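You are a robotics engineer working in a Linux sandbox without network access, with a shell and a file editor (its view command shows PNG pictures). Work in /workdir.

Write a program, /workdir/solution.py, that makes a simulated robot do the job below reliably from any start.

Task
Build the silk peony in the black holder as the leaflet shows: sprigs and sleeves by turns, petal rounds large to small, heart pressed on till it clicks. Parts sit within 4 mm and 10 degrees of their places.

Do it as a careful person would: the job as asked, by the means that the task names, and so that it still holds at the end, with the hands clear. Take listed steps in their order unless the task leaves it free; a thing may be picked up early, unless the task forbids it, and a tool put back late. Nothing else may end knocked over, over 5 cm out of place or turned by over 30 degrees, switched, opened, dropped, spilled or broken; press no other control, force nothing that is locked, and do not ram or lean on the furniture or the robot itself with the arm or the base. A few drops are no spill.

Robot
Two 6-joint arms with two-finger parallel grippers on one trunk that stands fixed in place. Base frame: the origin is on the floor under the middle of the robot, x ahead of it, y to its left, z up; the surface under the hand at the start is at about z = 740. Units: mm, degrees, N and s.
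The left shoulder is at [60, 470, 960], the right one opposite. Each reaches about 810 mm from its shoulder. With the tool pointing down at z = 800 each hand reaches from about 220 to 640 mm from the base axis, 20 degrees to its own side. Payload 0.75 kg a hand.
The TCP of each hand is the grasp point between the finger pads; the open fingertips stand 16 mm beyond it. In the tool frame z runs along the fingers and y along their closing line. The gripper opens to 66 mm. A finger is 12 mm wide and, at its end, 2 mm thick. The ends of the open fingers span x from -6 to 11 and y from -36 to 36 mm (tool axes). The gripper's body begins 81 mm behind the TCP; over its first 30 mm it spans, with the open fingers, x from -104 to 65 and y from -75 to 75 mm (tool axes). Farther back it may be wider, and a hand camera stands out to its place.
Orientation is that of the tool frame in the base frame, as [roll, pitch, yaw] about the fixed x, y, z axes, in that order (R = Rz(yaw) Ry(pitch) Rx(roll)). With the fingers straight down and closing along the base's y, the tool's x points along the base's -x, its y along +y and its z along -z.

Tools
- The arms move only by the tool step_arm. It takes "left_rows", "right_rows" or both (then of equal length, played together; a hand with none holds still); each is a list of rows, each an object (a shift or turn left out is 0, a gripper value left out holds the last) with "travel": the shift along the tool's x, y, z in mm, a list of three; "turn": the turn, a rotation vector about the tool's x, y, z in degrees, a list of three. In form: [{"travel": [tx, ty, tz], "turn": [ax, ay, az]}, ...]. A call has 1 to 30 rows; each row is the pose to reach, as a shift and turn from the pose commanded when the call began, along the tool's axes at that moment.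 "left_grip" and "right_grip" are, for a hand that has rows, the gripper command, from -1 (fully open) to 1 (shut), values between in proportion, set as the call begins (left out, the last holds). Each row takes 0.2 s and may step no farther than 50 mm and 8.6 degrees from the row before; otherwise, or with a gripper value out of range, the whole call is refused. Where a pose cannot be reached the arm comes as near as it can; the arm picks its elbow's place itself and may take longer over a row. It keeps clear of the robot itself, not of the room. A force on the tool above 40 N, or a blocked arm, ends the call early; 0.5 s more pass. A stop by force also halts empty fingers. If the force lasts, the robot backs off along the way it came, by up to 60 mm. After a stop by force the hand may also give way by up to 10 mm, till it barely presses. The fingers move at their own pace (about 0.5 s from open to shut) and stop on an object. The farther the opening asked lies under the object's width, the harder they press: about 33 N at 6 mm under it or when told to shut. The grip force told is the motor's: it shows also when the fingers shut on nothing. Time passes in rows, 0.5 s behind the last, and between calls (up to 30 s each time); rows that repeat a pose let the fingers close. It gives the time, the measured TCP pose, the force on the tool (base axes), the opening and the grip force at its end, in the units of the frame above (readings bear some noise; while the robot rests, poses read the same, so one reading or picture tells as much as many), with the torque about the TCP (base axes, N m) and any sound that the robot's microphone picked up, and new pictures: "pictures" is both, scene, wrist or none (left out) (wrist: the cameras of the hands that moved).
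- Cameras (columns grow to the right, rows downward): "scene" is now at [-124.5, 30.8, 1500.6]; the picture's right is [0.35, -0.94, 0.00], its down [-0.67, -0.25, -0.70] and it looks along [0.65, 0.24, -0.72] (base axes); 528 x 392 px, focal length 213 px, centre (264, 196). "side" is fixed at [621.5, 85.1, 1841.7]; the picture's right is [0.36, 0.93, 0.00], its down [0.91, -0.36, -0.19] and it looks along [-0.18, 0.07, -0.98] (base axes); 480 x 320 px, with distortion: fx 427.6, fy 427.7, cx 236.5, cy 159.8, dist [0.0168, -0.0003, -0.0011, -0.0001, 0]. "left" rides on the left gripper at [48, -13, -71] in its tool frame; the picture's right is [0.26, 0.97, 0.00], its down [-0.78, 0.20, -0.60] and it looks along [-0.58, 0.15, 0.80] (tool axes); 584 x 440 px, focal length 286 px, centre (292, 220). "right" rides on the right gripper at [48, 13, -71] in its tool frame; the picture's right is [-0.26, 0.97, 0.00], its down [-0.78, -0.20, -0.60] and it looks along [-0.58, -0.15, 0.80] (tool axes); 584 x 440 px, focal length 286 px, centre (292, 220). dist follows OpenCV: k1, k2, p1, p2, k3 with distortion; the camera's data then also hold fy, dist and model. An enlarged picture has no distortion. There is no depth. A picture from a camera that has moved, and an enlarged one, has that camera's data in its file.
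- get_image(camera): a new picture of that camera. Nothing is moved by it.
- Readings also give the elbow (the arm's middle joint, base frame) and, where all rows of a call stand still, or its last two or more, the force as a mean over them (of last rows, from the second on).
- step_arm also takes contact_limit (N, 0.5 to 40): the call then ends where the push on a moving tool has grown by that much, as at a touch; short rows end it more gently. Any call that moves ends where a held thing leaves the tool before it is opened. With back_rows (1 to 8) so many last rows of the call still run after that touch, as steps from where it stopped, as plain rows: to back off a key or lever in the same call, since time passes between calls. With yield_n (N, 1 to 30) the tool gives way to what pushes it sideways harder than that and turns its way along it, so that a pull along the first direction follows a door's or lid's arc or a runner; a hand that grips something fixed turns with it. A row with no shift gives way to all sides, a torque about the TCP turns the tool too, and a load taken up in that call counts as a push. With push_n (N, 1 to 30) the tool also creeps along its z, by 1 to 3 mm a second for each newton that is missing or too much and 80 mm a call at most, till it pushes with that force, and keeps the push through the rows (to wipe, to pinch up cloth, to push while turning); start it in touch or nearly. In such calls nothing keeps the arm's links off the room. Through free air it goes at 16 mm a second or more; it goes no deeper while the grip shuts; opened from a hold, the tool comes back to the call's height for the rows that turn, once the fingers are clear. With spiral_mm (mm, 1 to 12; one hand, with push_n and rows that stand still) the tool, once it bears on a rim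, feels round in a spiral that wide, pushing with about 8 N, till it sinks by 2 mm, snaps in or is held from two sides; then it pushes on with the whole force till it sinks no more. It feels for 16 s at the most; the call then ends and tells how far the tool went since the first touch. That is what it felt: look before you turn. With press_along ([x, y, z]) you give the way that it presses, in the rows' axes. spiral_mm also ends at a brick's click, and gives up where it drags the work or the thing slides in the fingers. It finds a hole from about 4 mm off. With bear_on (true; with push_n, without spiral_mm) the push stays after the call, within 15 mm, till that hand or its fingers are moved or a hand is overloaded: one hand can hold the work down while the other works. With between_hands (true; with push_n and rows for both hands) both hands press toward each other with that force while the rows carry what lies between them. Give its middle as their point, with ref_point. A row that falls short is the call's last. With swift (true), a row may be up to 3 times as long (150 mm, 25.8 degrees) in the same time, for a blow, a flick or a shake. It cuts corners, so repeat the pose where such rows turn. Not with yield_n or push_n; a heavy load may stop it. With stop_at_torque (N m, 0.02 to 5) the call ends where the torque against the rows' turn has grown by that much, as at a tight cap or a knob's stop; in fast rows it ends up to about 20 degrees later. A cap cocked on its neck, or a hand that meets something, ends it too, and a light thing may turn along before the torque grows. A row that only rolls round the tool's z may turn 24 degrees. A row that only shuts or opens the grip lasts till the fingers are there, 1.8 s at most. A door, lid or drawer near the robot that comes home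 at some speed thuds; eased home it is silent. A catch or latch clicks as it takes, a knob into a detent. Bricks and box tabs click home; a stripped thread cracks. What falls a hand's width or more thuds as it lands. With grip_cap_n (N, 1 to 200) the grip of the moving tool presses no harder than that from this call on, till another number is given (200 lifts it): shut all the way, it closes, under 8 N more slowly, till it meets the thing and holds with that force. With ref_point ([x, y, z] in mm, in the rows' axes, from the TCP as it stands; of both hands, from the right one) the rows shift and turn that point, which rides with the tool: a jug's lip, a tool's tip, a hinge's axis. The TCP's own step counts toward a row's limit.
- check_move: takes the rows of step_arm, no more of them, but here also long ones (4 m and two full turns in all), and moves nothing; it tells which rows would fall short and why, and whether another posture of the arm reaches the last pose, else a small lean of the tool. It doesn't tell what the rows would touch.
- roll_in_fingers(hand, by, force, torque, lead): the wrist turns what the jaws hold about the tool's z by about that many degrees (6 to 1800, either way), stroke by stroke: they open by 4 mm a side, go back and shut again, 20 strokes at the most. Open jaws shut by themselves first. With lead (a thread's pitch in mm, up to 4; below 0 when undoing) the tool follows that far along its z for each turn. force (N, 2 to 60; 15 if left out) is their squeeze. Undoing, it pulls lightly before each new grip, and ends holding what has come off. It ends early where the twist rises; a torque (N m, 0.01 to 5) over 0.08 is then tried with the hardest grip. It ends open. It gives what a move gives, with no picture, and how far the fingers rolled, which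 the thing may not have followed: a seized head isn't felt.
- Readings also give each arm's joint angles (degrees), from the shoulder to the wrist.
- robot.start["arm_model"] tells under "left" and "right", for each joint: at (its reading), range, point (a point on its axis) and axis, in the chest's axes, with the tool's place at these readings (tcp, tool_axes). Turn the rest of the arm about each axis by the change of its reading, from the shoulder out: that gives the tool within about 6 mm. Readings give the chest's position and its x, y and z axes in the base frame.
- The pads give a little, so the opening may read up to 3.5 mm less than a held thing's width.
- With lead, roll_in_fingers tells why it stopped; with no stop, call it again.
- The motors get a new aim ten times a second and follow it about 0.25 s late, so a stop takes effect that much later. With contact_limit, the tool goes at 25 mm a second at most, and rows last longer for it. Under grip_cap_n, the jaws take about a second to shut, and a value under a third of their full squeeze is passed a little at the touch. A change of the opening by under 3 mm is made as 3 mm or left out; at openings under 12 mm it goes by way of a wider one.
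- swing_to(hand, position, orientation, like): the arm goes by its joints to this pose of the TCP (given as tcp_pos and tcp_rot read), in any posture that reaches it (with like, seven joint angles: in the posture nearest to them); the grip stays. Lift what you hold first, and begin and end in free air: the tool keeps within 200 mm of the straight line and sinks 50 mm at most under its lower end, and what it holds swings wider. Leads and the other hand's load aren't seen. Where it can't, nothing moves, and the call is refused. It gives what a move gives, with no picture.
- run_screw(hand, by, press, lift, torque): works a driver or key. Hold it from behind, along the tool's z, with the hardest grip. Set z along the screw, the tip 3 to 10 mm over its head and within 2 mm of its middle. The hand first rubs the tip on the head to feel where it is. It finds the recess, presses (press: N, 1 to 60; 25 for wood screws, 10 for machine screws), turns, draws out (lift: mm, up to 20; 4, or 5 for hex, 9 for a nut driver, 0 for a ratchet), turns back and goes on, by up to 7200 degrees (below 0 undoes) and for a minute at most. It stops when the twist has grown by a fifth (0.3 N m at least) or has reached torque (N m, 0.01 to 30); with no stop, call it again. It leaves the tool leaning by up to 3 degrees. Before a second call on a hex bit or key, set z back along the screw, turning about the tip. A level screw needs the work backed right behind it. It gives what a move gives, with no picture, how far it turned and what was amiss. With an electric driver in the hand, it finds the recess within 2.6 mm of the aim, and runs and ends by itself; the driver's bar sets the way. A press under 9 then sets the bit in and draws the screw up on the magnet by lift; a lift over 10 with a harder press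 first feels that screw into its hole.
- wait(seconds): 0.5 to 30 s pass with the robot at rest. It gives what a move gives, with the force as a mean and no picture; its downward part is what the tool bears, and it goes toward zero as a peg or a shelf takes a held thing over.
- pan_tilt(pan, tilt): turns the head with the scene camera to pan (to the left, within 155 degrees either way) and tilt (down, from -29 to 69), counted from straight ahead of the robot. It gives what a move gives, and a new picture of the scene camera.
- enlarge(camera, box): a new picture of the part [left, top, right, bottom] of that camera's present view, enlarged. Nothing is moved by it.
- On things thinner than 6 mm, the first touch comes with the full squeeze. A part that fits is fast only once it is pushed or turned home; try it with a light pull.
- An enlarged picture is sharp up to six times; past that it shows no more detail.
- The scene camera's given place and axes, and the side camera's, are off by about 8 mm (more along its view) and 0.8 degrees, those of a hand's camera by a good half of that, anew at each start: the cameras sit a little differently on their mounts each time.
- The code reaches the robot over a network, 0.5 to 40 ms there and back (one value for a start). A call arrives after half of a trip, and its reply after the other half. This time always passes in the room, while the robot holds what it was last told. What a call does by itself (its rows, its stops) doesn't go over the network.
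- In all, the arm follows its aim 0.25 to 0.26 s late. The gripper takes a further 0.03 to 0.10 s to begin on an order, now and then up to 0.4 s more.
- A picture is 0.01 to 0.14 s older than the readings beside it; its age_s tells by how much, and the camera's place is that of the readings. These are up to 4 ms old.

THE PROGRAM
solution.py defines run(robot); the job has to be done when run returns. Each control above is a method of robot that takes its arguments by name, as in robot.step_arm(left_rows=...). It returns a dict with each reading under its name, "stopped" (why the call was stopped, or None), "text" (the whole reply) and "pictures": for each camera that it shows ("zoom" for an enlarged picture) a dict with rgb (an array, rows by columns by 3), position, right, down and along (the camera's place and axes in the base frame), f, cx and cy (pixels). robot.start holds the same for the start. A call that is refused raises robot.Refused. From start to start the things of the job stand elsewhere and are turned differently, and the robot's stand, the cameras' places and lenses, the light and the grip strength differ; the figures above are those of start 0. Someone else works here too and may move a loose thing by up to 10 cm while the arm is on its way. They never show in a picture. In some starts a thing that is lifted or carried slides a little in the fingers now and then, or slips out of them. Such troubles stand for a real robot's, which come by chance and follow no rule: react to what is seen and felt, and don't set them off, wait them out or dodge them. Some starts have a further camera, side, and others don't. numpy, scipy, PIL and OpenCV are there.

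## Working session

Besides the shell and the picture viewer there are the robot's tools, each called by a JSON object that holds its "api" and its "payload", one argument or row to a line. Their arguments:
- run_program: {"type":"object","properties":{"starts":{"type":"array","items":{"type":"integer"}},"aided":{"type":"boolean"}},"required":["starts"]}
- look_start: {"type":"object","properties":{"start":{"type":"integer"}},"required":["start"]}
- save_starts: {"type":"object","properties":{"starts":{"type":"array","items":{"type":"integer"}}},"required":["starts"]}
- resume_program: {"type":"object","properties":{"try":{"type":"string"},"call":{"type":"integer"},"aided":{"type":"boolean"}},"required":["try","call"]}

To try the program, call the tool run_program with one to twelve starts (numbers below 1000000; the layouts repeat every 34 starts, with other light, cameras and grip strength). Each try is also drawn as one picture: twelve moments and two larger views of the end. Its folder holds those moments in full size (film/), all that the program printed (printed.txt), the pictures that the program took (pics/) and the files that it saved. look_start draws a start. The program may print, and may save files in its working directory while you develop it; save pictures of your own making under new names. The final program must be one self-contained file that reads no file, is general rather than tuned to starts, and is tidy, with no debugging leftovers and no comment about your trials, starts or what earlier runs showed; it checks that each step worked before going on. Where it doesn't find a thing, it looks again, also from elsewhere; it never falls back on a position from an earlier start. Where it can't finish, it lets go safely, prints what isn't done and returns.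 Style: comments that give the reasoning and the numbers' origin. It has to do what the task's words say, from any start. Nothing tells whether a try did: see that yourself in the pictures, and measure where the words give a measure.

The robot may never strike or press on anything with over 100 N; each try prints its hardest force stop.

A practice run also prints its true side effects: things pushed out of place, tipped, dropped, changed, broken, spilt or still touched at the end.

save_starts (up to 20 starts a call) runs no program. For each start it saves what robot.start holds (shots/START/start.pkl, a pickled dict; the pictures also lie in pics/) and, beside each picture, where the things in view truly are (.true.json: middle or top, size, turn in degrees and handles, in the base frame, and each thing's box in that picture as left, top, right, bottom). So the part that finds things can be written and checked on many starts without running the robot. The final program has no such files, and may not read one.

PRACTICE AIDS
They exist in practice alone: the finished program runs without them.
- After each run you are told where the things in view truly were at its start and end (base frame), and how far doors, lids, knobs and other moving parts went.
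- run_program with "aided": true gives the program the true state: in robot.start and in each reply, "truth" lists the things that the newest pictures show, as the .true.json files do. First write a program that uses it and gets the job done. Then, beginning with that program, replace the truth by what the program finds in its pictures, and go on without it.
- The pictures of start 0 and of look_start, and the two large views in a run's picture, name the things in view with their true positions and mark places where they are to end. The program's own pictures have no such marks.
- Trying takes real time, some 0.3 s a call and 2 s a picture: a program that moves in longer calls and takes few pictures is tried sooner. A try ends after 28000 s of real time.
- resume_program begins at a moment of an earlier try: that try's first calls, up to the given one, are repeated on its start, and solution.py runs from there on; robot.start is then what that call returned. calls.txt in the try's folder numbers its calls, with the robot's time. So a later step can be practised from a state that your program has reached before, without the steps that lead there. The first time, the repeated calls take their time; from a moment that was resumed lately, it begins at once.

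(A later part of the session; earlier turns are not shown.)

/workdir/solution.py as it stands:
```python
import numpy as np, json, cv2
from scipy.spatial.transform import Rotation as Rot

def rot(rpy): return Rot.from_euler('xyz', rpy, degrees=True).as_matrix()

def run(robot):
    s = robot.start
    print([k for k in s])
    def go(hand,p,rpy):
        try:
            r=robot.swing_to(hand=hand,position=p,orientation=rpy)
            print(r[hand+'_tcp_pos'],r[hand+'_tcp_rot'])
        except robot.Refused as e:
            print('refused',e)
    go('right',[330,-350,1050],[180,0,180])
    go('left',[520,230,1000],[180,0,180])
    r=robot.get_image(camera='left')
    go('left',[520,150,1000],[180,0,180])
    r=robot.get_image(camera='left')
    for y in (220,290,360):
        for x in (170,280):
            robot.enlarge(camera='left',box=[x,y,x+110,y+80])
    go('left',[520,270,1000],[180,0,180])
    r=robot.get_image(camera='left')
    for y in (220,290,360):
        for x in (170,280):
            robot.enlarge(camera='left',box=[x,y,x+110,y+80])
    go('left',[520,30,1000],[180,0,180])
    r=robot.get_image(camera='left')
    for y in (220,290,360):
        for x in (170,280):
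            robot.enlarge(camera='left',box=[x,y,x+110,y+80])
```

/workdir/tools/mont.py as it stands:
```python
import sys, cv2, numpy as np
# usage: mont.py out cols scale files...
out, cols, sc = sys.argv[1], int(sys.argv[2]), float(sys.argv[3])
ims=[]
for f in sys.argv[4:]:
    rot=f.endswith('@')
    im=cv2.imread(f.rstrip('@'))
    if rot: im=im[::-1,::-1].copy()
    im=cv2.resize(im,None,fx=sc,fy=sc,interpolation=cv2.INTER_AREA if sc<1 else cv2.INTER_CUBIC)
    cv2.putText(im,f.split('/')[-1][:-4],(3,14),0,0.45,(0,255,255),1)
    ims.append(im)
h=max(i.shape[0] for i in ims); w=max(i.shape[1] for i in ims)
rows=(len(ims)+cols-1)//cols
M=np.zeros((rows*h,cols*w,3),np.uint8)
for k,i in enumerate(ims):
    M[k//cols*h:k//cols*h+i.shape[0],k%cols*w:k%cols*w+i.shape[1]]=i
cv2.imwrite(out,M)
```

```bash
cd /workdir; mkdir -p dev; cat > dev/lib0.py <<'E'
import numpy as np, json, cv2, pickle
from scipy.spatial.transform import Rotation as Rot
np.set_printoptions(precision=2, suppress=True, linewidth=200)
def rot(rpy): return Rot.from_euler('xyz', rpy, degrees=True).as_matrix()
def rpy(R): return Rot.from_matrix(R).as_euler('xyz', degrees=True)
def rv(R): return Rot.from_matrix(R).as_rotvec(degrees=True)
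def ex(v): return Rot.from_rotvec(np.asarray(v,float), degrees=True).as_matrix()
SH={'left':np.array([60.,470,960]),'right':np.array([60.,-470,960])}
def down(yaw=0,tilt=0,roll=0):
    "fingers down, leaning outward along azimuth yaw by tilt; camera toward the robot when roll=0"
    return ex([0,0,yaw])@ex([0,-tilt,0])@rot([180,0,180])@ex([0,0,roll])
def azim(hand,p): return np.degrees(np.arctan2(p[1]-SH[hand][1],p[0]-SH[hand][0]))
class Arm:
    def __init__(s,robot,hand):
        s.robot,s.hand=robot,hand; s.r=robot.start
        s.p,s.R=s.meas()
    def meas(s): return np.array(s.r[s.hand+'_tcp_pos']),rot(s.r[s.hand+'_tcp_rot'])
    def q(s): return np.array(s.r[s.hand+'_joint angles'])[[0,1,3,4,5,6]]
    def F(s): return np.array(s.r[s.hand+'_wrist_force'])
    def swing(s,p,R,**k):
        s.r=s.robot.swing_to(hand=s.hand,position=[float(v) for v in p],orientation=[float(v) for v in rpy(R)],**k)
        s.p,s.R=np.array(p,float),R
        return s.r
    def path(s,poses,grip=None,**k):
        rows=[{'travel':(s.R.T@(p-s.p)).tolist(),'turn':rv(s.R.T@R).tolist()} for p,R in poses]
        k[s.hand+'_rows']=rows
        if grip is not None: k[s.hand+'_grip']=grip
        s.r=s.robot.step_arm(**k)
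        s.p,s.R=np.array(poses[-1][0],float),poses[-1][1]
        if s.r['stopped']: print('STOP',s.r['stopped'])
        return s.r
    def go(s,p=None,R=None,step=35,hold=1,**k):
        p=s.p if p is None else np.array(p,float); R=s.R if R is None else R
        w=rv(s.R.T@R); n=int(max(1,np.ceil(np.linalg.norm(p-s.p)/step),np.ceil(np.linalg.norm(w)/8)))
        poses=[(s.p+(p-s.p)*i/n,s.R@ex(w*i/n)) for i in range(1,n+1)]+[(p,R)]*hold
        while poses:
            s.path(poses[:30],**k); poses=poses[30:]
        return s.r
    def show(s,tag=''):
        p,R=s.meas(); print(tag,'t',s.r['time'],'cmd',s.p,'err',p-s.p,'rot',rv(R@s.R.T),'q',s.q(),'F',s.F(),'w',s.r[s.hand+'_gripper_width'])
E
cat > dev/e1.py <<'E'
def run(robot):
    L=Arm(robot,'left'); Rr=Arm(robot,'right')
    Rr.swing([330,-350,1050],down()); Rr.show('R')
    p=np.array([480,180,1000.])
    L.swing(p,down(azim('left',p),20)); L.show('swing')
    L.go(hold=3); L.show('hold'); print(L.r['text'])
    for ax in range(3):
        for d in [1]*8+[-1]*12+[1]*4:
            p=p.copy(); p[ax]+=d; L.go(p,hold=0); L.show(f'ax{ax}')
    for k in range(6):
        L.go(p+np.random.randn(3)*25); L.go(p); L.show('ret')
        L.r=robot.wait(seconds=2); L.show('  wait')
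    print(robot.check_move(left_rows=[{'travel':[0,0,100]},{'travel':[0,0,300]}]))
    L.go([540,60,1000],down(-30,10)); L.show()
    r=robot.get_image(camera='left')
    for b in ([200,230,310,310],[200,300,310,380],[270,230,380,310],[270,300,380,380],[200,360,310,440],[270,360,380,440]):
        robot.enlarge(camera='left',box=b)
    Rr.go([520,-90,1000],down(0,10)); Rr.show()
    r=robot.get_image(camera='right')
E
cat dev/lib0.py dev/e1.py > solution.py
```

```text
(no output)
```

{"api": "run_program", "payload": {
  "starts": [0],
  "aided": true
}}

```text
start 0: the program ran to its end; ended at 88 s after 104 calls; force stops 0; side effects: none; picture: runs/006_start0/film.png
truly, at the start (base frame, mm): stem holder middle [482.0, 182.0, 760.0], turned -54.0 degrees; flower stem middle [295.0, 288.0, 757.0], turned -175.0 degrees; leaf sprig middle [379.0, -153.0, 746.0], turned -90.0 degrees; stem sleeve middle [358.0, 137.0, 751.0], turned -123.0 degrees; leaf sprig middle [462.0, -119.0, 746.0], turned 79.0 degrees; stem sleeve middle [288.0, -22.0, 759.0], turned 35.0 degrees; leaf sprig middle [588.0, -137.0, 746.0], turned -90.0 degrees; stem sleeve middle [303.0, -277.0, 751.0], turned 98.0 degrees; calyx middle [399.0, -27.0, 746.0], turned -97.0 degrees; petal round middle [682.0, 514.0, 747.0], turned -161.0 degrees; petal round middle [407.0, 345.0, 751.0], turned -70.0 degrees; petal round middle [369.0, 507.0, 754.0], turned 34.0 degrees; petal round middle [569.0, 335.0, 754.0], turned -9.0 degrees; petal round middle [563.0, 24.0, 753.0], turned 1.0 degrees; petal round middle [378.0, 41.0, 752.0], turned -158.0 degrees; petal round middle [595.0, 139.0, 750.0], turned 92.0 degrees
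truly, at the end (base frame, mm): stem holder middle [482.0, 182.0, 760.0], turned -54.0 degrees; flower stem middle [295.0, 288.0, 757.0], turned -175.0 degrees; leaf sprig middle [379.0, -153.0, 746.0], turned -90.0 degrees; stem sleeve middle [358.0, 137.0, 751.0], turned -123.0 degrees; leaf sprig middle [462.0, -119.0, 746.0], turned 79.0 degrees; stem sleeve middle [288.0, -22.0, 759.0], turned 35.0 degrees; leaf sprig middle [588.0, -137.0, 746.0], turned -90.0 degrees; stem sleeve middle [303.0, -277.0, 751.0], turned 98.0 degrees; calyx middle [399.0, -27.0, 746.0], turned -97.0 degrees; petal round middle [682.0, 514.0, 747.0], turned -161.0 degrees; petal round middle [407.0, 345.0, 751.0], turned -70.0 degrees; petal round middle [369.0, 507.0, 754.0], turned 34.0 degrees; petal round middle [569.0, 335.0, 754.0], turned -9.0 degrees; petal round middle [563.0, 24.0, 753.0], turned 1.0 degrees; petal round middle [378.0, 41.0, 752.0], turned -158.0 degrees; petal round middle [595.0, 139.0, 750.0], turned 92.0 degrees
ize': [100.0, 100.0, 40.0], 'yaw': -54.0, 'tilt': 0, 'foot_top_z': [740.0, 780.0]}, {'name': 'flower stem', 'centre': [295.0, 288.0, 757.0], 'size': [11.0, 11.0, 236.0], 'yaw': -175.0, 'tilt': 90, 'foot_top_z': [751.0, 764.0]}, {'name': 'leaf sprig', 'centre': [379.0, -153.0, 746.0], 'size': [140.0, 32.0, 12.0], 'yaw': -90.0, 'tilt': 0, 'foot_top_z': [740.0, 752.0]}, {'name': 'stem sleeve', 'centre': [358.0, 137.0, 751.0], 'size': [11.0, 11.0, 22.0], 'yaw': -123.0, 'tilt': 0, 'foot_top_z': [740.0, 762.0]}, {'name': 'leaf sprig', 'centre': [462.0, -119.0, 746.0], 'size': [140.0, 32.0, 12.0], 'yaw': 79.0, 'tilt': 0, 'foot_top_z': [740.0, 752.0]}, {'name': 'stem sleeve', 'centre': [288.0, -22.0, 759.0], 'size': [11.0, 11.0, 22.0], 'yaw': 35.0, 'tilt':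 0, 'foot_top_z': [748.0, 770.0]}, {'name': 'leaf sprig', 'centre': [588.0, -137.0, 746.0], 'size': [140.0, 32.0, 12.0], 'yaw': -90.0, 'tilt': 0, 'foot_top_z': [740.0, 752.0]}, {'name': 'stem sleeve', 'centre': [303.0, -277.0, 751.0], 'size': [11.0, 11.0, 22.0], 'yaw': 98.0, 'tilt': 0, 'foot_top_z': [740.0, 762.0]}, {'name': 'calyx', 'centre': [399.0, -27.0, 746.0], 'size': [32.0, 32.0, 12.0], 'yaw': -97.0, 'tilt': 0, 'foot_top_z': [740.0, 752.0]}, {'name': 'petal round', 'centre': [682.0, 514.0, 747.0], 'size': [122.0, 116.0, 13.0], 'yaw': -161.0, 'tilt': 0, 'foot_top_z': [740.0, 753.0]}, {'name': 'petal round', 'centre': [407.0, 345.0, 751.0], 'size': [112.0, 107.0, 23.0], 'yaw': -70.0, 'tilt': 0, 'foot_top_z': [740.0, 763.0]}, {'name': 'petal round', 'centre': [369.0, 507.0, 754.0], 'size': [98.0, 93.0, 28.0], 'yaw': 34.0, 'tilt': 0, 'foot_top_z': [740.0, 768.0]}, {'name': 'petal round', 'centre': [569.0, 335.0, 754.0], 'size': [84.0, 80.0, 29.0], 'yaw': -9.0, 'tilt': 0, 'foot_top_z': [740.0, 769.0]}, {'name': 'petal round', 'centre': [563.0, 24.0, 753.0], 'size': [70.0, 67.0, 27.0], 'yaw': 1.0, 'tilt': 0, 'foot_top_z': [740.0, 767.0]}, {'name': 'petal round', 'centre': [378.0, 41.0, 752.0], 'size': [56.0, 53.0, 23.0], 'yaw': -158.0, 'tilt': 0, 'foot_top_z': [740.0, 763.0]}, {'name': 'petal round', 'centre': [595.0, 139.0, 750.0], 'size': [42.0, 40.0, 19.0], 'yaw': 92.0, 'tilt': 0, 'foot_top_z': [740.0, 759.0]}], 'pictures': {}}
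 t 85.4 cmd [ 540.   60. 1000.] err [-14.5  29.6  -5.2] rot [-1.02 -1.72 -1.3 ] q [39.9 54.1 15.9 -1.8 98.1  8.1] F [-8.7  6.8 -2.4] w 66.0
 t 88.2 cmd [ 520.  -90. 1000.] err [ -9.8 -13.4 -10.1] rot [-0.8   1.8   0.27] q [ 41.2  54.   16.6  -6.1 103.7  39.1] F [-9.5 -8.6 -3.1] w 66.0
```

```bash
cd /workdir/runs/006_start0; grep -E "^(ax|ret|  wait|hold|swing|R )" printed.txt | sed 's/cmd //; s/w 66.0//' | awk 'NR<=30 || NR>=52' | cut -c1-170; grep -o "^{'stopped.\{600\}" printed.txt; cd pics; ls *.png | tr '\n' ' '; python3 ../../../tools/mont.py /workdir/view/a.png 3 1 $(ls 09[5-9]*.png 10*.png | sed 's/$/@/')
```

```text
R t 1.5 [ 330. -350. 1050.] err [ 2.   2.7 -6.8] rot [-0.7   1.4   0.01] q [ 24.3 -10.3 104.7   0.   87.2  24.3] F [9.3 4.7 4.2] 
swing t 2.8 [ 480.  180. 1000.] err [-4.8  1.3 -7.2] rot [0.85 1.24 0.42] q [34.9 17.3 81.6 -0.3 62.7  0.7] F [-10.3   5.8  -2.3] 
hold t 4.1 [ 480.  180. 1000.] err [-3.4  1.3 -6.7] rot [ 0.68  0.99 -0.18] q [34.7 17.4 81.5  0.1 62.4 -0.2] F [-7.7  4.6  0. ] 
ax0 t 4.8 [ 481.  180. 1000.] err [-3.2  1.3 -7.4] rot [ 0.68  0.99 -0.18] q [34.6 17.5 81.3  0.1 62.4 -0.3] F [-9.9  6.2 -2.5] 
ax0 t 5.5 [ 482.  180. 1000.] err [-3.5  1.1 -7.5] rot [ 0.68  0.99 -0.18] q [34.5 17.7 81.1  0.1 62.4 -0.4] F [-9.7  6.6 -2.9] 
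ax0 t 6.3 [ 483.  180. 1000.] err [-2.4  0.7 -6.5] rot [ 0.57  0.82 -0.18] q [34.4 17.9 80.8  0.2 62.4 -0.5] F [-11.    7.3  -3.4] 
ax0 t 7.0 [ 484.  180. 1000.] err [-2.6  1.2 -6.7] rot [ 0.57  0.82 -0.18] q [34.4 17.9 80.6  0.2 62.4 -0.5] F [-12.1   6.9  -4.2] 
ax0 t 7.7 [ 485.  180. 1000.] err [-2.4  0.4 -6.9] rot [ 0.51  0.74 -0.18] q [34.3 18.3 80.2  0.2 62.5 -0.6] F [-11.4   6.1  -4.8] 
ax0 t 8.5 [ 486.  180. 1000.] err [-2.4  1.1 -7.3] rot [ 0.57  0.82 -0.18] q [34.2 18.4 80.1  0.2 62.5 -0.7] F [-11.1   7.4  -4.1] 
ax0 t 9.2 [ 487.  180. 1000.] err [-2.6  1.4 -7.4] rot [ 0.57  0.82 -0.18] q [34.1 18.5 80.   0.3 62.5 -0.8] F [-10.6   6.9  -3.7] 
ax0 t 9.9 [ 488.  180. 1000.] err [-2.3  1.  -7.4] rot [ 0.57  0.82 -0.18] q [34.1 18.8 79.6  0.3 62.7 -0.8] F [-11.    6.9  -4.5] 
ax0 t 10.7 [ 487.  180. 1000.] err [-1.   1.1 -7.2] rot [ 0.51  0.74 -0.08] q [34.1 18.8 79.5  0.3 62.7 -0.8] F [-6.5  4.9 -2. ] 
ax0 t 11.4 [ 486.  180. 1000.] err [ 0.   1.1 -7.2] rot [ 0.57  0.82 -0.08] q [34.1 18.8 79.5  0.3 62.7 -0.8] F [ 0.3 -0.6  2.6] 
ax0 t 12.1 [ 485.  180. 1000.] err [ 0.9  1.2 -7.5] rot [ 0.57  0.82 -0.08] q [34.1 18.8 79.6  0.3 62.7 -0.8] F [ 4.2 -1.8  3.7] 
ax0 t 12.8 [ 484.  180. 1000.] err [ 1.4  0.5 -8.2] rot [ 0.63  0.9  -0.18] q [34.1 18.8 79.7  0.3 62.7 -0.8] F [ 5.8 -2.9  4. ] 
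ax0 t 13.6 [ 483.  180. 1000.] err [  0.9   1.5 -11. ] rot [ 0.85  1.23 -0.18] q [34.1 18.8 80.1  0.3 62.6 -0.8] F [ 7.1 -3.3  3.9] 
ax0 t 14.3 [ 482.  180. 1000.] err [  0.7   1.3 -12.3] rot [ 0.89  1.45 -0.21] q [34.2 18.8 80.4  0.3 62.6 -0.7] F [ 8.  -4.6  3.5] 
ax0 t 15.0 [ 481.  180. 1000.] err [  0.7   0.9 -13.4] rot [ 0.95  1.53 -0.21] q [34.3 18.8 80.5  0.3 62.5 -0.6] F [ 8.3 -5.8  3.1] 
ax0 t 15.8 [ 480.  180. 1000.] err [  1.5   0.8 -13.6] rot [ 0.95  1.53 -0.21] q [34.4 18.8 80.6  0.3 62.5 -0.6] F [ 8.8 -5.4  3.6] 
ax0 t 16.5 [ 479.  180. 1000.] err [  1.    0.2 -15. ] rot [ 1.06  1.7  -0.21] q [34.5 18.8 80.8  0.3 62.4 -0.5] F [ 9.2 -6.8  3.1] 
ax0 t 17.2 [ 478.  180. 1000.] err [  1.3   0.6 -16.4] rot [ 1.18  1.86 -0.21] q [34.5 18.7 81.1  0.3 62.4 -0.5] F [10.5 -6.5  2.4] 
ax0 t 17.9 [ 477.  180. 1000.] err [  1.5   0.8 -18.4] rot [ 1.29  2.03 -0.21] q [34.6 18.7 81.4  0.2 62.3 -0.4] F [10.8 -7.5  2. ] 
ax0 t 18.7 [ 476.  180. 1000.] err [  0.8   1.1 -20.3] rot [ 1.46  2.27 -0.21] q [34.7 18.7 81.8  0.2 62.2 -0.3] F [12.8 -8.2  1.2] 
ax0 t 19.4 [ 477.  180. 1000.] err [ -0.3   0.7 -20.2] rot [ 1.4   2.19 -0.21] q [34.7 18.7 81.8  0.2 62.1 -0.2] F [ 6.2 -4.2 -1.2] 
ax0 t 20.1 [ 478.  180. 1000.] err [ -1.3   0.7 -20.1] rot [ 1.4   2.19 -0.21] q [34.7 18.7 81.8  0.2 62.1 -0.2] F [ 7.  -4.8 -1. ] 
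ax0 t 20.9 [ 479.  180. 1000.] err [ -2.2   0.7 -19.9] rot [ 1.4   2.19 -0.21] q [34.7 18.7 81.8  0.2 62.1 -0.2] F [ 1.1  0.  -3.2] 
ax0 t 21.6 [ 480.  180. 1000.] err [ -3.3   0.5 -19.9] rot [ 1.35  2.11 -0.21] q [34.7 18.6 81.8  0.2 62.1 -0.3] F [-3.5  0.9 -5. ] 
ax1 t 22.3 [ 480.  181. 1000.] err [ -2.4   0.9 -19.4] rot [ 1.35  2.11 -0.21] q [34.5 18.6 81.8  0.2 62.1 -0.4] F [-0.7  0.3 -3.8] 
ax1 t 23.0 [ 480.  182. 1000.] err [ -1.8   0.5 -19.3] rot [ 1.29  2.03 -0.21] q [34.4 18.6 81.8  0.2 62.1 -0.5] F [ 0.3 -1.1 -2.6] 
ax1 t 23.8 [ 480.  183. 1000.] err [ -1.6  -0.3 -19.1] rot [ 1.29  2.03 -0.21] q [34.4 18.6 81.7  0.2 62.1 -0.5] F [ 2.8 -2.9 -1.1] 
ax2 t 39.8 [ 480.  180. 1001.] err [ -1.   -1.  -13.8] rot [ 0.83  1.37 -0.21] q [34.7 18.4 81.   0.2 62.3 -0.1] F [-0.5 -0.3 -2.2] 
ax2 t 40.5 [ 480.  180. 1002.] err [ -1.2  -0.3 -15. ] rot [ 0.95  1.53 -0.21] q [34.7 18.4 81.   0.2 62.4 -0.2] F [-2.9  1.1 -2.6] 
ax2 t 41.2 [ 480.  180. 1003.] err [ -1.3  -0.1 -15.9] rot [ 0.95  1.53 -0.21] q [34.7 18.4 81.   0.2 62.5 -0.2] F [ 0.8 -0.6 -2.5] 
ax2 t 41.9 [ 480.  180. 1004.] err [ -1.7   0.  -16.3] rot [ 1.    1.62 -0.21] q [34.7 18.4 80.8  0.2 62.8 -0.2] F [-6.2  3.1 -4.6] 
ax2 t 42.7 [ 480.  180. 1005.] err [ -1.8   0.1 -17.1] rot [ 1.06  1.7  -0.21] q [34.7 18.4 80.8  0.2 62.8 -0.2] F [-4.5  2.6 -5.2] 
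ax2 t 43.4 [ 480.  180. 1006.] err [ -1.6   0.2 -17.6] rot [ 1.12  1.78 -0.21] q [34.7 18.4 80.7  0.2 63.  -0.2] F [-5.5  2.  -5.3] 
ax2 t 44.1 [ 480.  180. 1007.] err [ -1.7   0.3 -18.4] rot [ 1.12  1.78 -0.21] q [34.7 18.4 80.7  0.2 63.1 -0.2] F [-5.   3.5 -5.5] 
ax2 t 44.9 [ 480.  180. 1008.] err [ -1.9   0.4 -18.7] rot [ 1.18  1.86 -0.21] q [34.7 18.4 80.5  0.2 63.3 -0.2] F [-3.5  2.4 -5.5] 
ax2 t 45.6 [ 480.  180. 1007.] err [ -1.6   0.3 -17. ] rot [ 1.12  1.78 -0.21] q [34.6 18.4 80.4  0.2 63.3 -0.2] F [-4.   2.2 -5.3] 
ax2 t 46.3 [ 480.  180. 1006.] err [ -1.5   0.3 -15.7] rot [ 1.06  1.7  -0.11] q [34.6 18.4 80.4  0.2 63.3 -0.2] F [ 0.1 -0.5 -1.1] 
ax2 t 47.0 [ 480.  180. 1005.] err [ -1.4   0.2 -14.6] rot [ 1.06  1.7  -0.11] q [34.6 18.3 80.4  0.2 63.3 -0.2] F [ 4.7 -3.3  1.4] 
ax2 t 47.8 [ 480.  180. 1004.] err [ -1.   -0.1 -13.6] rot [ 0.95  1.53 -0.11] q [34.6 18.3 80.4  0.2 63.1 -0.2] F [ 5.5 -3.8  1.8] 
ax2 t 48.5 [ 480.  180. 1003.] err [ -0.7  -0.3 -12.5] rot [ 0.89  1.45 -0.11] q [34.6 18.3 80.4  0.2 63.  -0.2] F [ 4.4 -4.2  1.5] 
ax2 t 49.2 [ 480.  180. 1002.] err [ -0.5  -0.5 -11.4] rot [ 0.83  1.37 -0.11] q [34.6 18.3 80.5  0.2 62.9 -0.2] F [ 5.3 -2.   2.7] 
ax2 t 49.9 [ 480.  180. 1001.] err [ -0.4  -0.5 -10.9] rot [ 0.78  1.29 -0.11] q [34.6 18.3 80.6  0.2 62.7 -0.2] F [ 6.5 -5.   4.3] 
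ax2 t 50.7 [ 480.  180. 1000.] err [ -0.5  -0.3 -10.5] rot [ 0.78  1.29 -0.11] q [34.6 18.3 80.8  0.2 62.5 -0.2] F [ 6.1 -5.2  3.1] 
ax2 t 51.4 [480. 180. 999.] err [ -0.5  -0.2 -10. ] rot [ 0.78  1.29 -0.11] q [34.6 18.3 80.9  0.2 62.3 -0.2] F [ 6.8 -4.5  3. ] 
ax2 t 52.1 [480. 180. 998.] err [ -0.7   0.  -10.5] rot [ 0.78  1.29 -0.11] q [34.6 18.3 81.1  0.2 62.2 -0.2] F [ 6.  -4.8  3.7] 
ax2 t 52.9 [480. 180. 997.] err [-0.4 -0.2 -9.4] rot [ 0.72  1.21 -0.11] q [34.6 18.3 81.1  0.2 62.  -0.2] F [ 4.3 -3.9  4.4] 
ax2 t 53.6 [480. 180. 996.] err [-0.3 -0.1 -9.3] rot [ 0.72  1.21 -0.11] q [34.6 18.3 81.3  0.2 61.8 -0.3] F [ 5.3 -4.8  3.1] 
ax2 t 54.3 [480. 180. 997.] err [ -0.4  -0.1 -10.5] rot [ 0.72  1.21 -0.11] q [34.6 18.3 81.4  0.2 61.8 -0.3] F [ 3.5 -1.9  1.6] 
ax2 t 55.0 [480. 180. 998.] err [ -0.4   0.  -11.5] rot [ 0.72  1.21 -0.11] q [34.6 18.3 81.4  0.2 61.8 -0.3] F [-3.   1.8 -1.6] 
ax2 t 55.8 [480. 180. 999.] err [ -0.8   0.2 -12.6] rot [ 0.83  1.37 -0.11] q [34.6 18.3 81.3  0.2 62.  -0.3] F [-3.6  3.4 -3.8] 
ax2 t 56.5 [ 480.  180. 1000.] err [ -1.    0.4 -13.7] rot [ 0.89  1.45 -0.11] q [34.6 18.3 81.3  0.2 62.1 -0.3] F [-3.4  2.  -3. ] 
ret t 58.7 [ 480.  180. 1000.] err [-1.4  2.4 -7.1] rot [ 0.49  0.88 -0.21] q [34.4 17.4 81.6  0.3 62.  -0.6] F [-10.4   8.7  -3.7] 
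  wait t 61.2 [ 480.  180. 1000.] err [-1.1  2.1 -6.7] rot [ 0.44  0.79 -0.21] q [34.4 17.4 81.5  0.3 62.1 -0.6] F [-9.   6.8 -2.6] 
ret t 63.1 [ 480.  180. 1000.] err [-3.6  1.4 -6.9] rot [ 0.74  1.07 -0.18] q [34.7 17.4 81.5  0.1 62.5 -0.2] F [-9.9  6.6 -1.4] 
  wait t 65.6 [ 480.  180. 1000.] err [-2.9  1.  -6.6] rot [ 0.68  0.99 -0.18] q [34.7 17.4 81.4  0.1 62.5 -0.2] F [-8.7  4.8 -1.5] 
ret t 67.5 [ 480.  180. 1000.] err [-0.9  0.1 -4.2] rot [ 0.46  0.66 -0.18] q [34.6 17.5 80.9  0.1 62.4 -0.2] F [ 2.4 -2.1  5.9] 
  wait t 70.0 [ 480.  180. 1000.] err [-1.2  0.6 -4.9] rot [ 0.51  0.74 -0.18] q [34.6 17.5 81.   0.1 62.4 -0.2] F [ 1.3 -1.6  3.8] 
ret t 71.9 [ 480.  180. 1000.] err [-3.1  0.8 -9. ] rot [ 0.68  0.99 -0.18] q [34.7 17.5 81.7  0.1 62.  -0.2] F [-9.7  6.7 -4.4] 
  wait t 74.4 [ 480.  180. 1000.] err [-2.7  0.7 -8.5] rot [ 0.68  0.99 -0.18] q [34.7 17.5 81.6  0.1 62.1 -0.2] F [-7.7  5.4 -2.8] 
ret t 77.0 [ 480.  180. 1000.] err [-2.6  0.9 -9.4] rot [ 0.63  0.9  -0.18] q [34.7 17.5 81.8  0.1 61.8 -0.2] F [-10.    5.5  -3.8] 
  wait t 79.6 [ 480.  180. 1000.] err [-2.3  0.8 -9. ] rot [ 0.63  0.9  -0.18] q [34.7 17.5 81.7  0.1 61.9 -0.2] F [-8.9  5.  -3.3] 
ret t 81.4 [ 480.  180. 1000.] err [-2.8  1.9 -7.2] rot [ 0.49  0.88 -0.21] q [34.5 17.2 81.8  0.3 62.  -0.4] F [-9.6  7.8 -3.4] 
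  wait t 83.9 [ 480.  180. 1000.] err [-2.5  1.5 -6.9] rot [ 0.44  0.79 -0.21] q [34.6 17.3 81.7  0.2 62.  -0.4] F [-8.8  6.9 -3.2] 
{'stopped': None, 'text': 'every row is in reach', 'every row is in reach': '', 'truth': [{'name': 'stem holder', 'centre': [482.0, 182.0, 760.0], 'size': [100.0, 100.0, 40.0], 'yaw': -54.0, 'tilt': 0, 'foot_top_z': [740.0, 780.0]}, {'name': 'flower stem', 'centre': [295.0, 288.0, 757.0], 'size': [11.0, 11.0, 236.0], 'yaw': -175.0, 'tilt': 90, 'foot_top_z': [751.0, 764.0]}, {'name': 'leaf sprig', 'centre': [379.0, -153.0, 746.0], 'size': [140.0, 32.0, 12.0], 'yaw': -90.0, 'tilt': 0, 'foot_top_z': [740.0, 752.0]}, {'name': 'stem sleeve', 'centre': [358.0, 137.0, 751.0], 'size': [11.0, 11.0, 22.0], 'yaw'
000_left.png 000_right.png 000_scene.png 000_side.png 112_left.png 113_zoom.png 114_zoom.png 115_zoom.png 116_zoom.png 117_zoom.png 118_zoom.png 120_right.png ls: cannot access '09[5-9]*.png': No such file or directory
ls: cannot access '10*.png': No such file or directory
Traceback (most recent call last):
  File "/workdir/runs/006_start0/pics/../../../tools/mont.py", line 12, in <module>
    h=max(i.shape[0] for i in ims); w=max(i.shape[1] for i in ims)
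ValueError: max() iterable argument is empty
```

View /workdir/view/a.png

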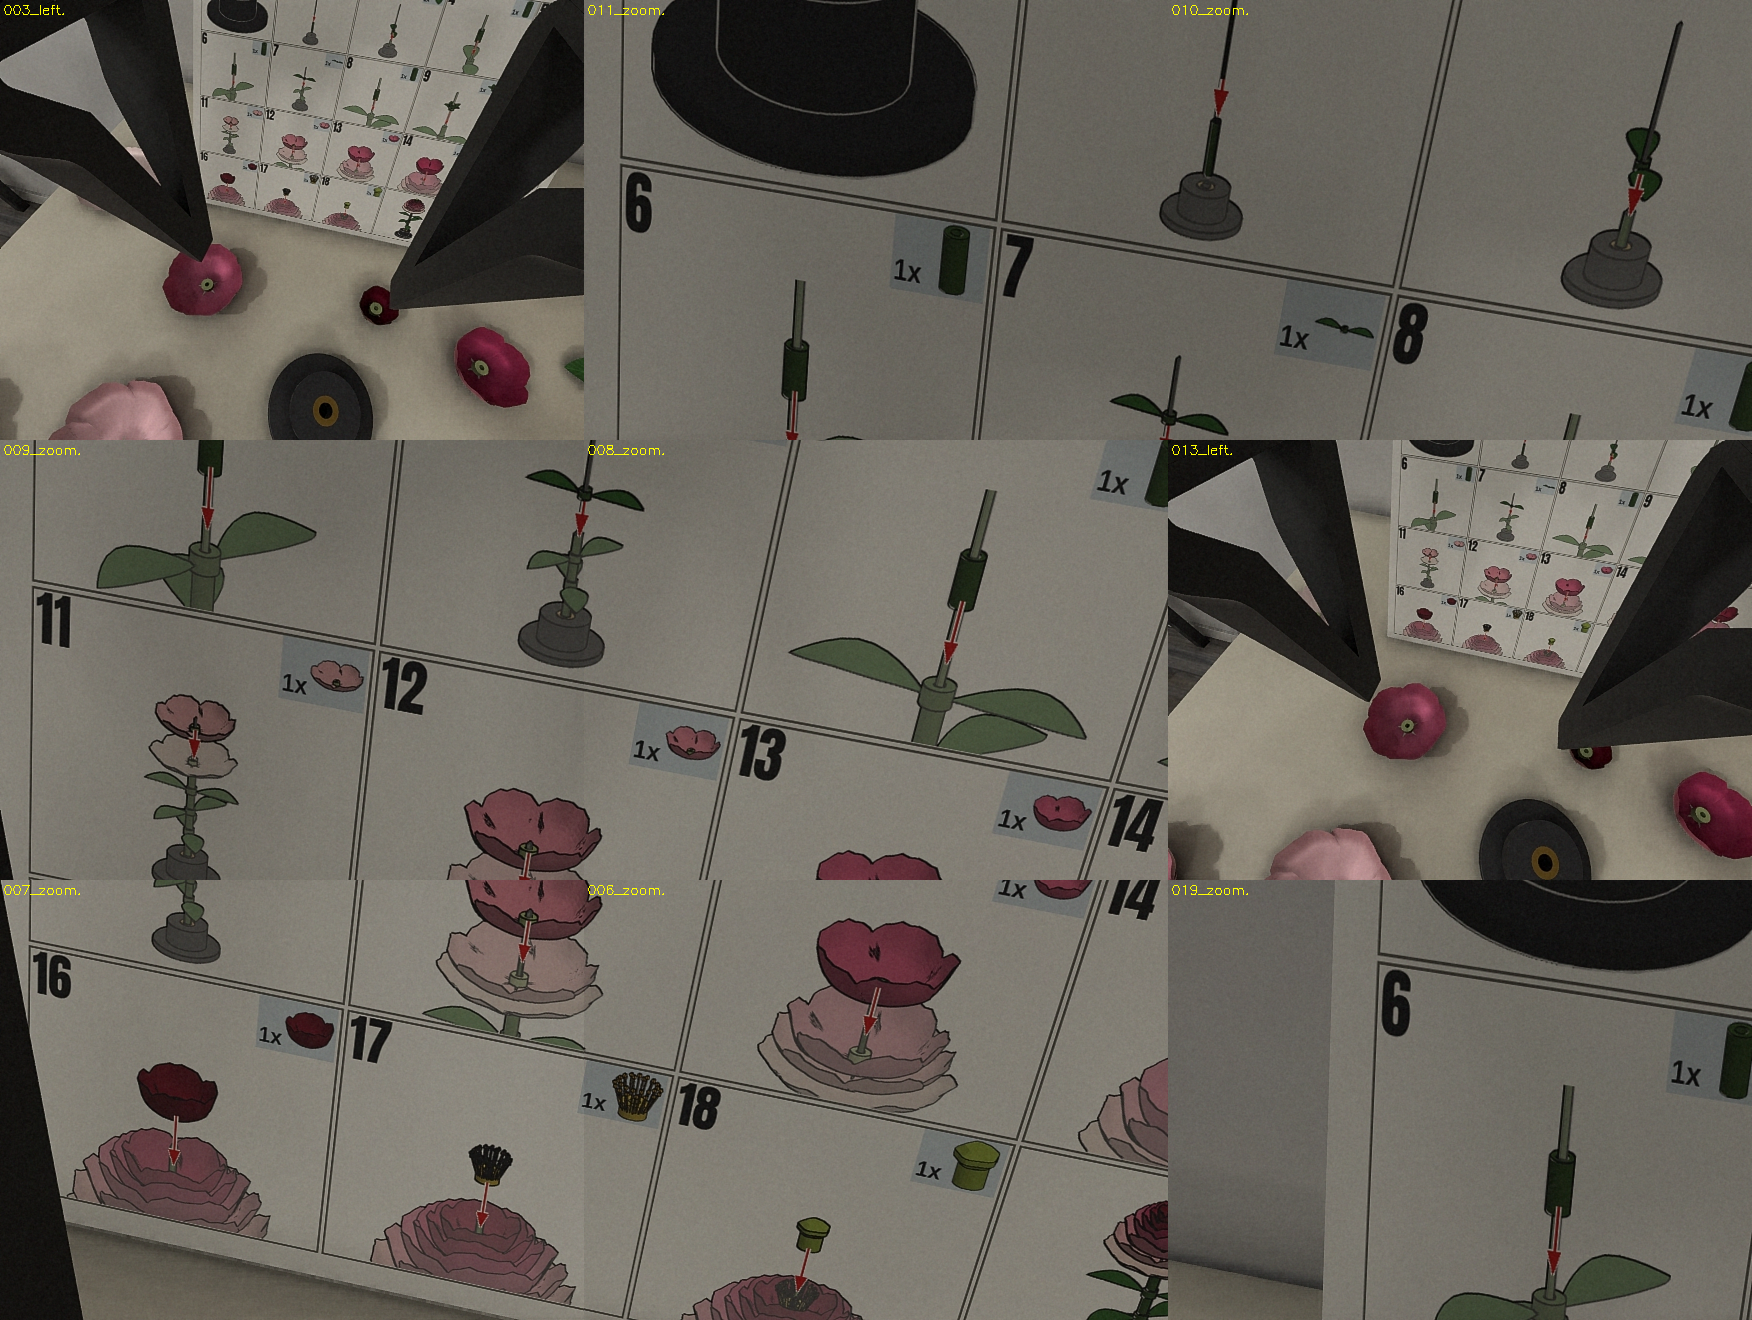

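```bash
cd /workdir/runs/006_start0/pics; python3 ../../../tools/mont.py /workdir/view/a.png 2 1 112_left.png@ 120_right.png@ 113_zoom.png@ 114_zoom.png@
```

```text
(no output)
```

View /workdir/view/a.png

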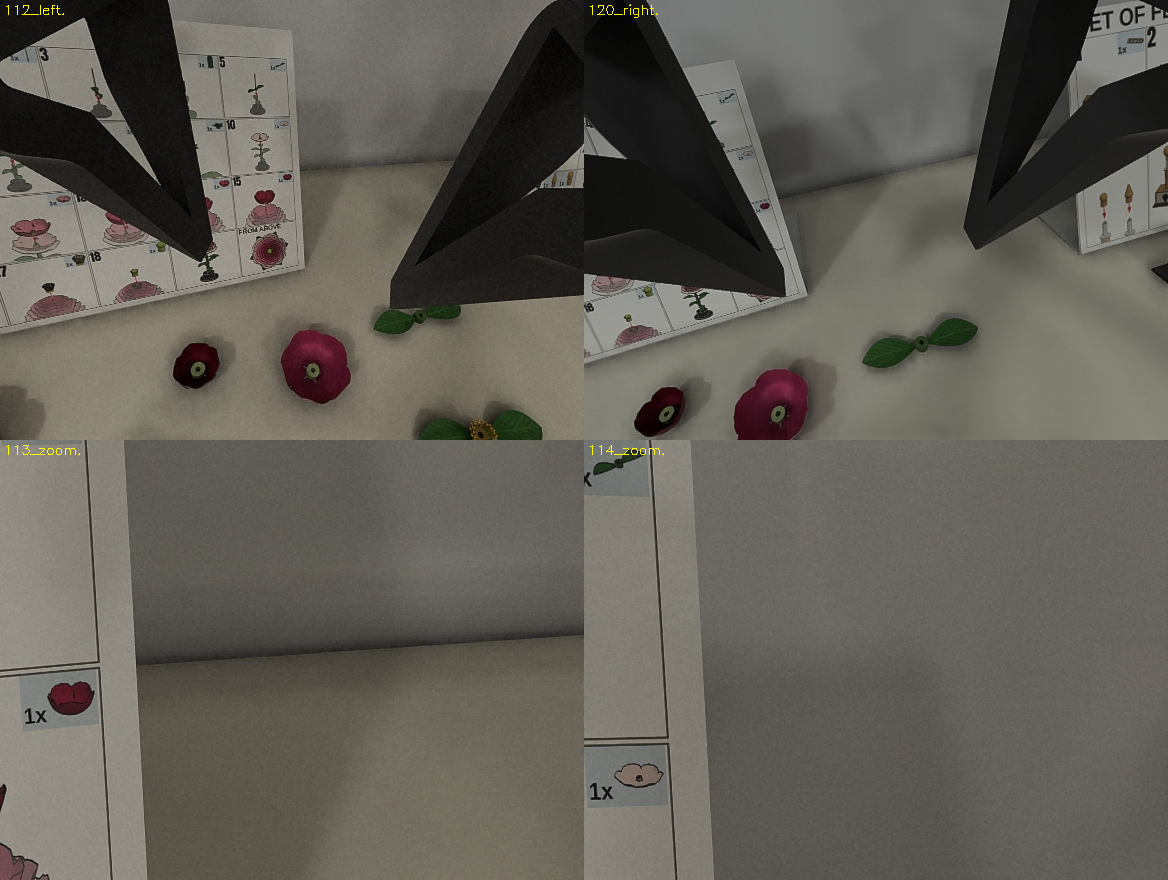

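```bash
cd /workdir; cat >> dev/lib0.py <<'E'
def proj(c,P):
    d=np.asarray(P,float)-c['position']
    z=d@c['along']
    return np.stack([c['cx']+c['f']*(d@c['right'])/z,c['cy']+c['f']*(d@c['down'])/z],-1)
def zoom_at(robot,cam,P,w):
    c=robot.get_image(camera=cam)['pictures'][cam]
    u,v=proj(c,P); H,W=c['rgb'].shape[:2]; h=w*H/W
    u=np.clip(u,w/2,W-w/2); v=np.clip(v,h/2,H-h/2)
    return robot.enlarge(camera=cam,box=[int(u-w/2),int(v-h/2),int(u+w/2),int(v+h/2)])['pictures']['zoom']
E
cat > dev/e2.py <<'E'
def run(robot):
    L=Arm(robot,'left'); Rr=Arm(robot,'right')
    Rr.swing([330,-350,1050],down()); Rr.show('R')
    p=np.array([480,180,1000.])
    L.swing(p,down(azim('left',p),20)); L.show('swing')
    L.go([540,60,1000],down(-30,10)); L.show()
    robot.enlarge(camera='left',box=[275,155,355,215])
    L.go([540,120,950],down(-25,10)); L.show()
    robot.get_image(camera='left')
    robot.enlarge(camera='left',box=[230,140,390,260])
    def look(A,P,yaw,tilt,dist,w):
        R=down(yaw,tilt); P=np.array(P,float)
        cam=np.array([48,-13 if A.hand=='left' else 13,-71.]); al=np.array([-.45,.15 if A.hand=='left' else -.15,.88])
        p=P-R@(cam+al*dist)
        A.go([A.p[0],A.p[1],max(A.p[2],880)]); A.go([p[0],p[1],max(p[2],880)],R); A.go(p); A.go(p+(p-A.meas()[0])); A.show()
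        zoom_at(robot,A.hand,P,w)
    look(L,[482,182,780],-35,0,150,200)
    look(L,[407,345,745],-20,0,150,120)
    look(L,[407,345,745],-20,30,170,120)
    look(L,[285,180,757],-50,0,150,120)
    look(L,[305,380,757],-10,0,170,200)
    look(L,[358,137,755],-50,10,150,120)
    look(L,[378,41,750],-50,10,150,140)
    look(L,[595,139,750],-30,25,160,140)
    L.go([330,330,1000],down())
    Rr.go([400,-200,950])
    look(Rr,[399,-27,746],50,10,150,140)
    look(Rr,[379,-153,746],45,10,170,300)
    look(Rr,[462,-119,756],40,10,150,140)
    look(Rr,[365,-115,756],45,25,160,140)
    zoom_at(robot,'scene',Rr.p+[0,0,50],100)
    zoom_at(robot,'side',Rr.p+[0,0,50],160)
E
cat dev/lib0.py dev/e2.py > solution.py
```

```text
(no output)
```

{"api": "run_program", "payload": {
  "starts": [0]
}}

```text
start 0: the program ran to its end; ended at 87 s after 85 calls; force stops 0; side effects: none; picture: runs/007_start0/film.png
truly, at the start (base frame, mm): stem holder middle [482.0, 182.0, 760.0], turned -54.0 degrees; flower stem middle [295.0, 288.0, 757.0], turned -175.0 degrees; leaf sprig middle [379.0, -153.0, 746.0], turned -90.0 degrees; stem sleeve middle [358.0, 137.0, 751.0], turned -123.0 degrees; leaf sprig middle [462.0, -119.0, 746.0], turned 79.0 degrees; stem sleeve middle [288.0, -22.0, 759.0], turned 35.0 degrees; leaf sprig middle [588.0, -137.0, 746.0], turned -90.0 degrees; stem sleeve middle [303.0, -277.0, 751.0], turned 98.0 degrees; calyx middle [399.0, -27.0, 746.0], turned -97.0 degrees; petal round middle [682.0, 514.0, 747.0], turned -161.0 degrees; petal round middle [407.0, 345.0, 751.0], turned -70.0 degrees; petal round middle [369.0, 507.0, 754.0], turned 34.0 degrees; petal round middle [569.0, 335.0, 754.0], turned -9.0 degrees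; petal round middle [563.0, 24.0, 753.0], turned 1.0 degrees; petal round middle [378.0, 41.0, 752.0], turned -158.0 degrees; petal round middle [595.0, 139.0, 750.0], turned 92.0 degrees
truly, at the end (base frame, mm): stem holder middle [482.0, 182.0, 760.0], turned -54.0 degrees; flower stem middle [295.0, 288.0, 757.0], turned -175.0 degrees; leaf sprig middle [379.0, -153.0, 746.0], turned -90.0 degrees; stem sleeve middle [358.0, 137.0, 751.0], turned -123.0 degrees; leaf sprig middle [462.0, -119.0, 746.0], turned 79.0 degrees; stem sleeve middle [288.0, -22.0, 759.0], turned 35.0 degrees; leaf sprig middle [588.0, -137.0, 746.0], turned -90.0 degrees; stem sleeve middle [303.0, -277.0, 751.0], turned 98.0 degrees; calyx middle [399.0, -27.0, 746.0], turned -97.0 degrees; petal round middle [682.0, 514.0, 747.0], turned -161.0 degrees; petal round middle [407.0, 345.0, 751.0], turned -70.0 degrees; petal round middle [369.0, 507.0, 754.0], turned 34.0 degrees; petal round middle [569.0, 335.0, 754.0], turned -9.0 degrees; petal round middle [563.0, 24.0, 753.0], turned 1.0 degrees; petal round middle [378.0, 41.0, 752.0], turned -158.0 degrees; petal round middle [595.0, 139.0, 750.0], turned 92.0 degrees
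R t 1.5 cmd [ 330. -350. 1050.] err [ 1.9  2.6 -7.2] rot [-0.7   1.4   0.01] q [ 24.3 -10.3 104.8   0.   87.1  24.3] F [9.3 4.7 4.2] w 66.0
swing t 2.8 cmd [ 480.  180. 1000.] err [-4.8  1.3 -7.2] rot [0.85 1.24 0.42] q [34.9 17.3 81.6 -0.3 62.7  0.7] F [-10.3   5.8  -2.3] w 66.0
 t 4.3 cmd [ 540.   60. 1000.] err [-13.   30.2  -3.1] rot [-1.49 -2.14 -1.24] q [39.7 53.5 16.8 -1.7 97.3  8. ] F [-0.9  1.3  2.8] w 66.0
 t 5.8 cmd [540. 120. 950.] err [-13.8  28.4 -29.3] rot [ 0.31  0.18 -1.37] q [35.2 39.2 58.  -1.8 73.4  9.1] F [ 17.5 -12.4   0.7] w 66.0
 t 10.3 cmd [466.66 157.61 848.2 ] err [-10.46  30.69 -10.6 ] rot [-0.91 -1.44 -1.2 ] q [35.4 33.4 84.4 -0.1 60.5 -0.8] F [-9.8  8.2  0.8] w 66.0
 t 15.5 cmd [386.55 314.18 818.  ] err [ -9.25  30.22 -19.3 ] rot [-0.86 -0.85 -1.2 ] q [ 21.3  17.2 123.    0.9  38.7  -0.6] F [-4.   2.4 -2.6] w 66.0
 t 20.1 cmd [345.6  326.67 751.04] err [-5.8  55.63 91.66] rot [-1.4  -2.04 -1.16] q [ 14.7  -6.3 153.9  85.    3.9 -90.1] F [0.7 0.5 1. ] w 66.0
 t 23.5 cmd [195.58  -2.74 797.7 ] err [141.02 369.94  41.8 ] rot [-19.05 -25.49  27.7 ] q [ 19.2  -5.3 153.2  70.4   1.9 -72.4] F [-6.4  4.3  2.2] w 66.0
 t 32.3 cmd [304.82  21.48 924.4 ] err [ 48.38 445.72  41.4 ] rot [-18.79 -24.28  28.29] q [-10.5 -24.8 138.2  24.2  43.2  -5.9] F [ 1.5  0.8 -7.3] w 66.0
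 t 39.5 cmd [ 283.84 -259.26  790.37] err [223.06 457.36 170.93] rot [-18.14 -25.53  27.63] q [ 34.6  12.6 102.7 -20.   25.9  27.8] F [-8.6  8.3 -1.1] w 66.0
 t 48.3 cmd [ 270.54 -381.46  739.07] err [295.06 461.76 222.53] rot [-17.79 -25.65  27.47] q [ 41.8  34.9  66.6 -20.5  41.4  30.7] F [-11.6  10.8  -2. ] w 66.0
 t 59.6 cmd [ 538.03 -366.2   712.53] err [232.97 616.9  297.87] rot [-18.22 -24.87  27.69] q [18.7 61.2 14.5 -7.5 50.1 21.4] F [-7.5  3.6 -0.3] w 66.0
 t 72.4 cmd [372.24 -41.84 805.57] err [-1.04 -3.96 -6.77] rot [-0.63  0.65 -0.08] q [53.9 39.9 81.4 -0.7 49.6  4.3] F [-6.7 -8.8  1.6] w 66.0
 t 77.4 cmd [ 341.03 -173.32  817.51] err [-1.03 -0.98 -0.71] rot [-0.42  0.28  0.08] q [ 46.7  19.9 114.   -0.6  36.6   2.1] F [-0.1  0.4  4.7] w 66.0
 t 81.9 cmd [ 434.14 -130.05  813.67] err [-2.34 -2.15 -3.07] rot [-0.31  0.52 -0.08] q [42.4 34.6 88.8 -0.5 47.2  2.8] F [-3.2 -4.3  2.9] w 66.0
 t 86.9 cmd [ 320.67 -143.02  809.03] err [ 0.43 -1.08 -0.23] rot [-0.41  0.15  0.02] q [ 52.9  18.2 123.7 -14.1  14.2  20.8] F [1.7 1.5 4.8] w 66.0
```

```bash
cd /workdir/runs/007_start0/pics; ls *zoom.png | tr '\n' ' '; Z=($(ls *zoom.png)); python3 ../../../tools/mont.py /workdir/view/a.png 3 1 ${Z[0]}@ ${Z[1]}@ ${Z[2]}@ ${Z[3]}@ ${Z[10]}@ ${Z[11]}@ ${Z[12]}@ ${Z[13]}@ ${Z[14]} 
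```

```text
004_zoom.png 008_zoom.png 014_zoom.png 021_zoom.png 028_zoom.png 035_zoom.png 042_zoom.png 050_zoom.png 057_zoom.png 065_zoom.png 075_zoom.png 082_zoom.png 088_zoom.png 095_zoom.png 097_zoom.png 099_zoom.png 
```

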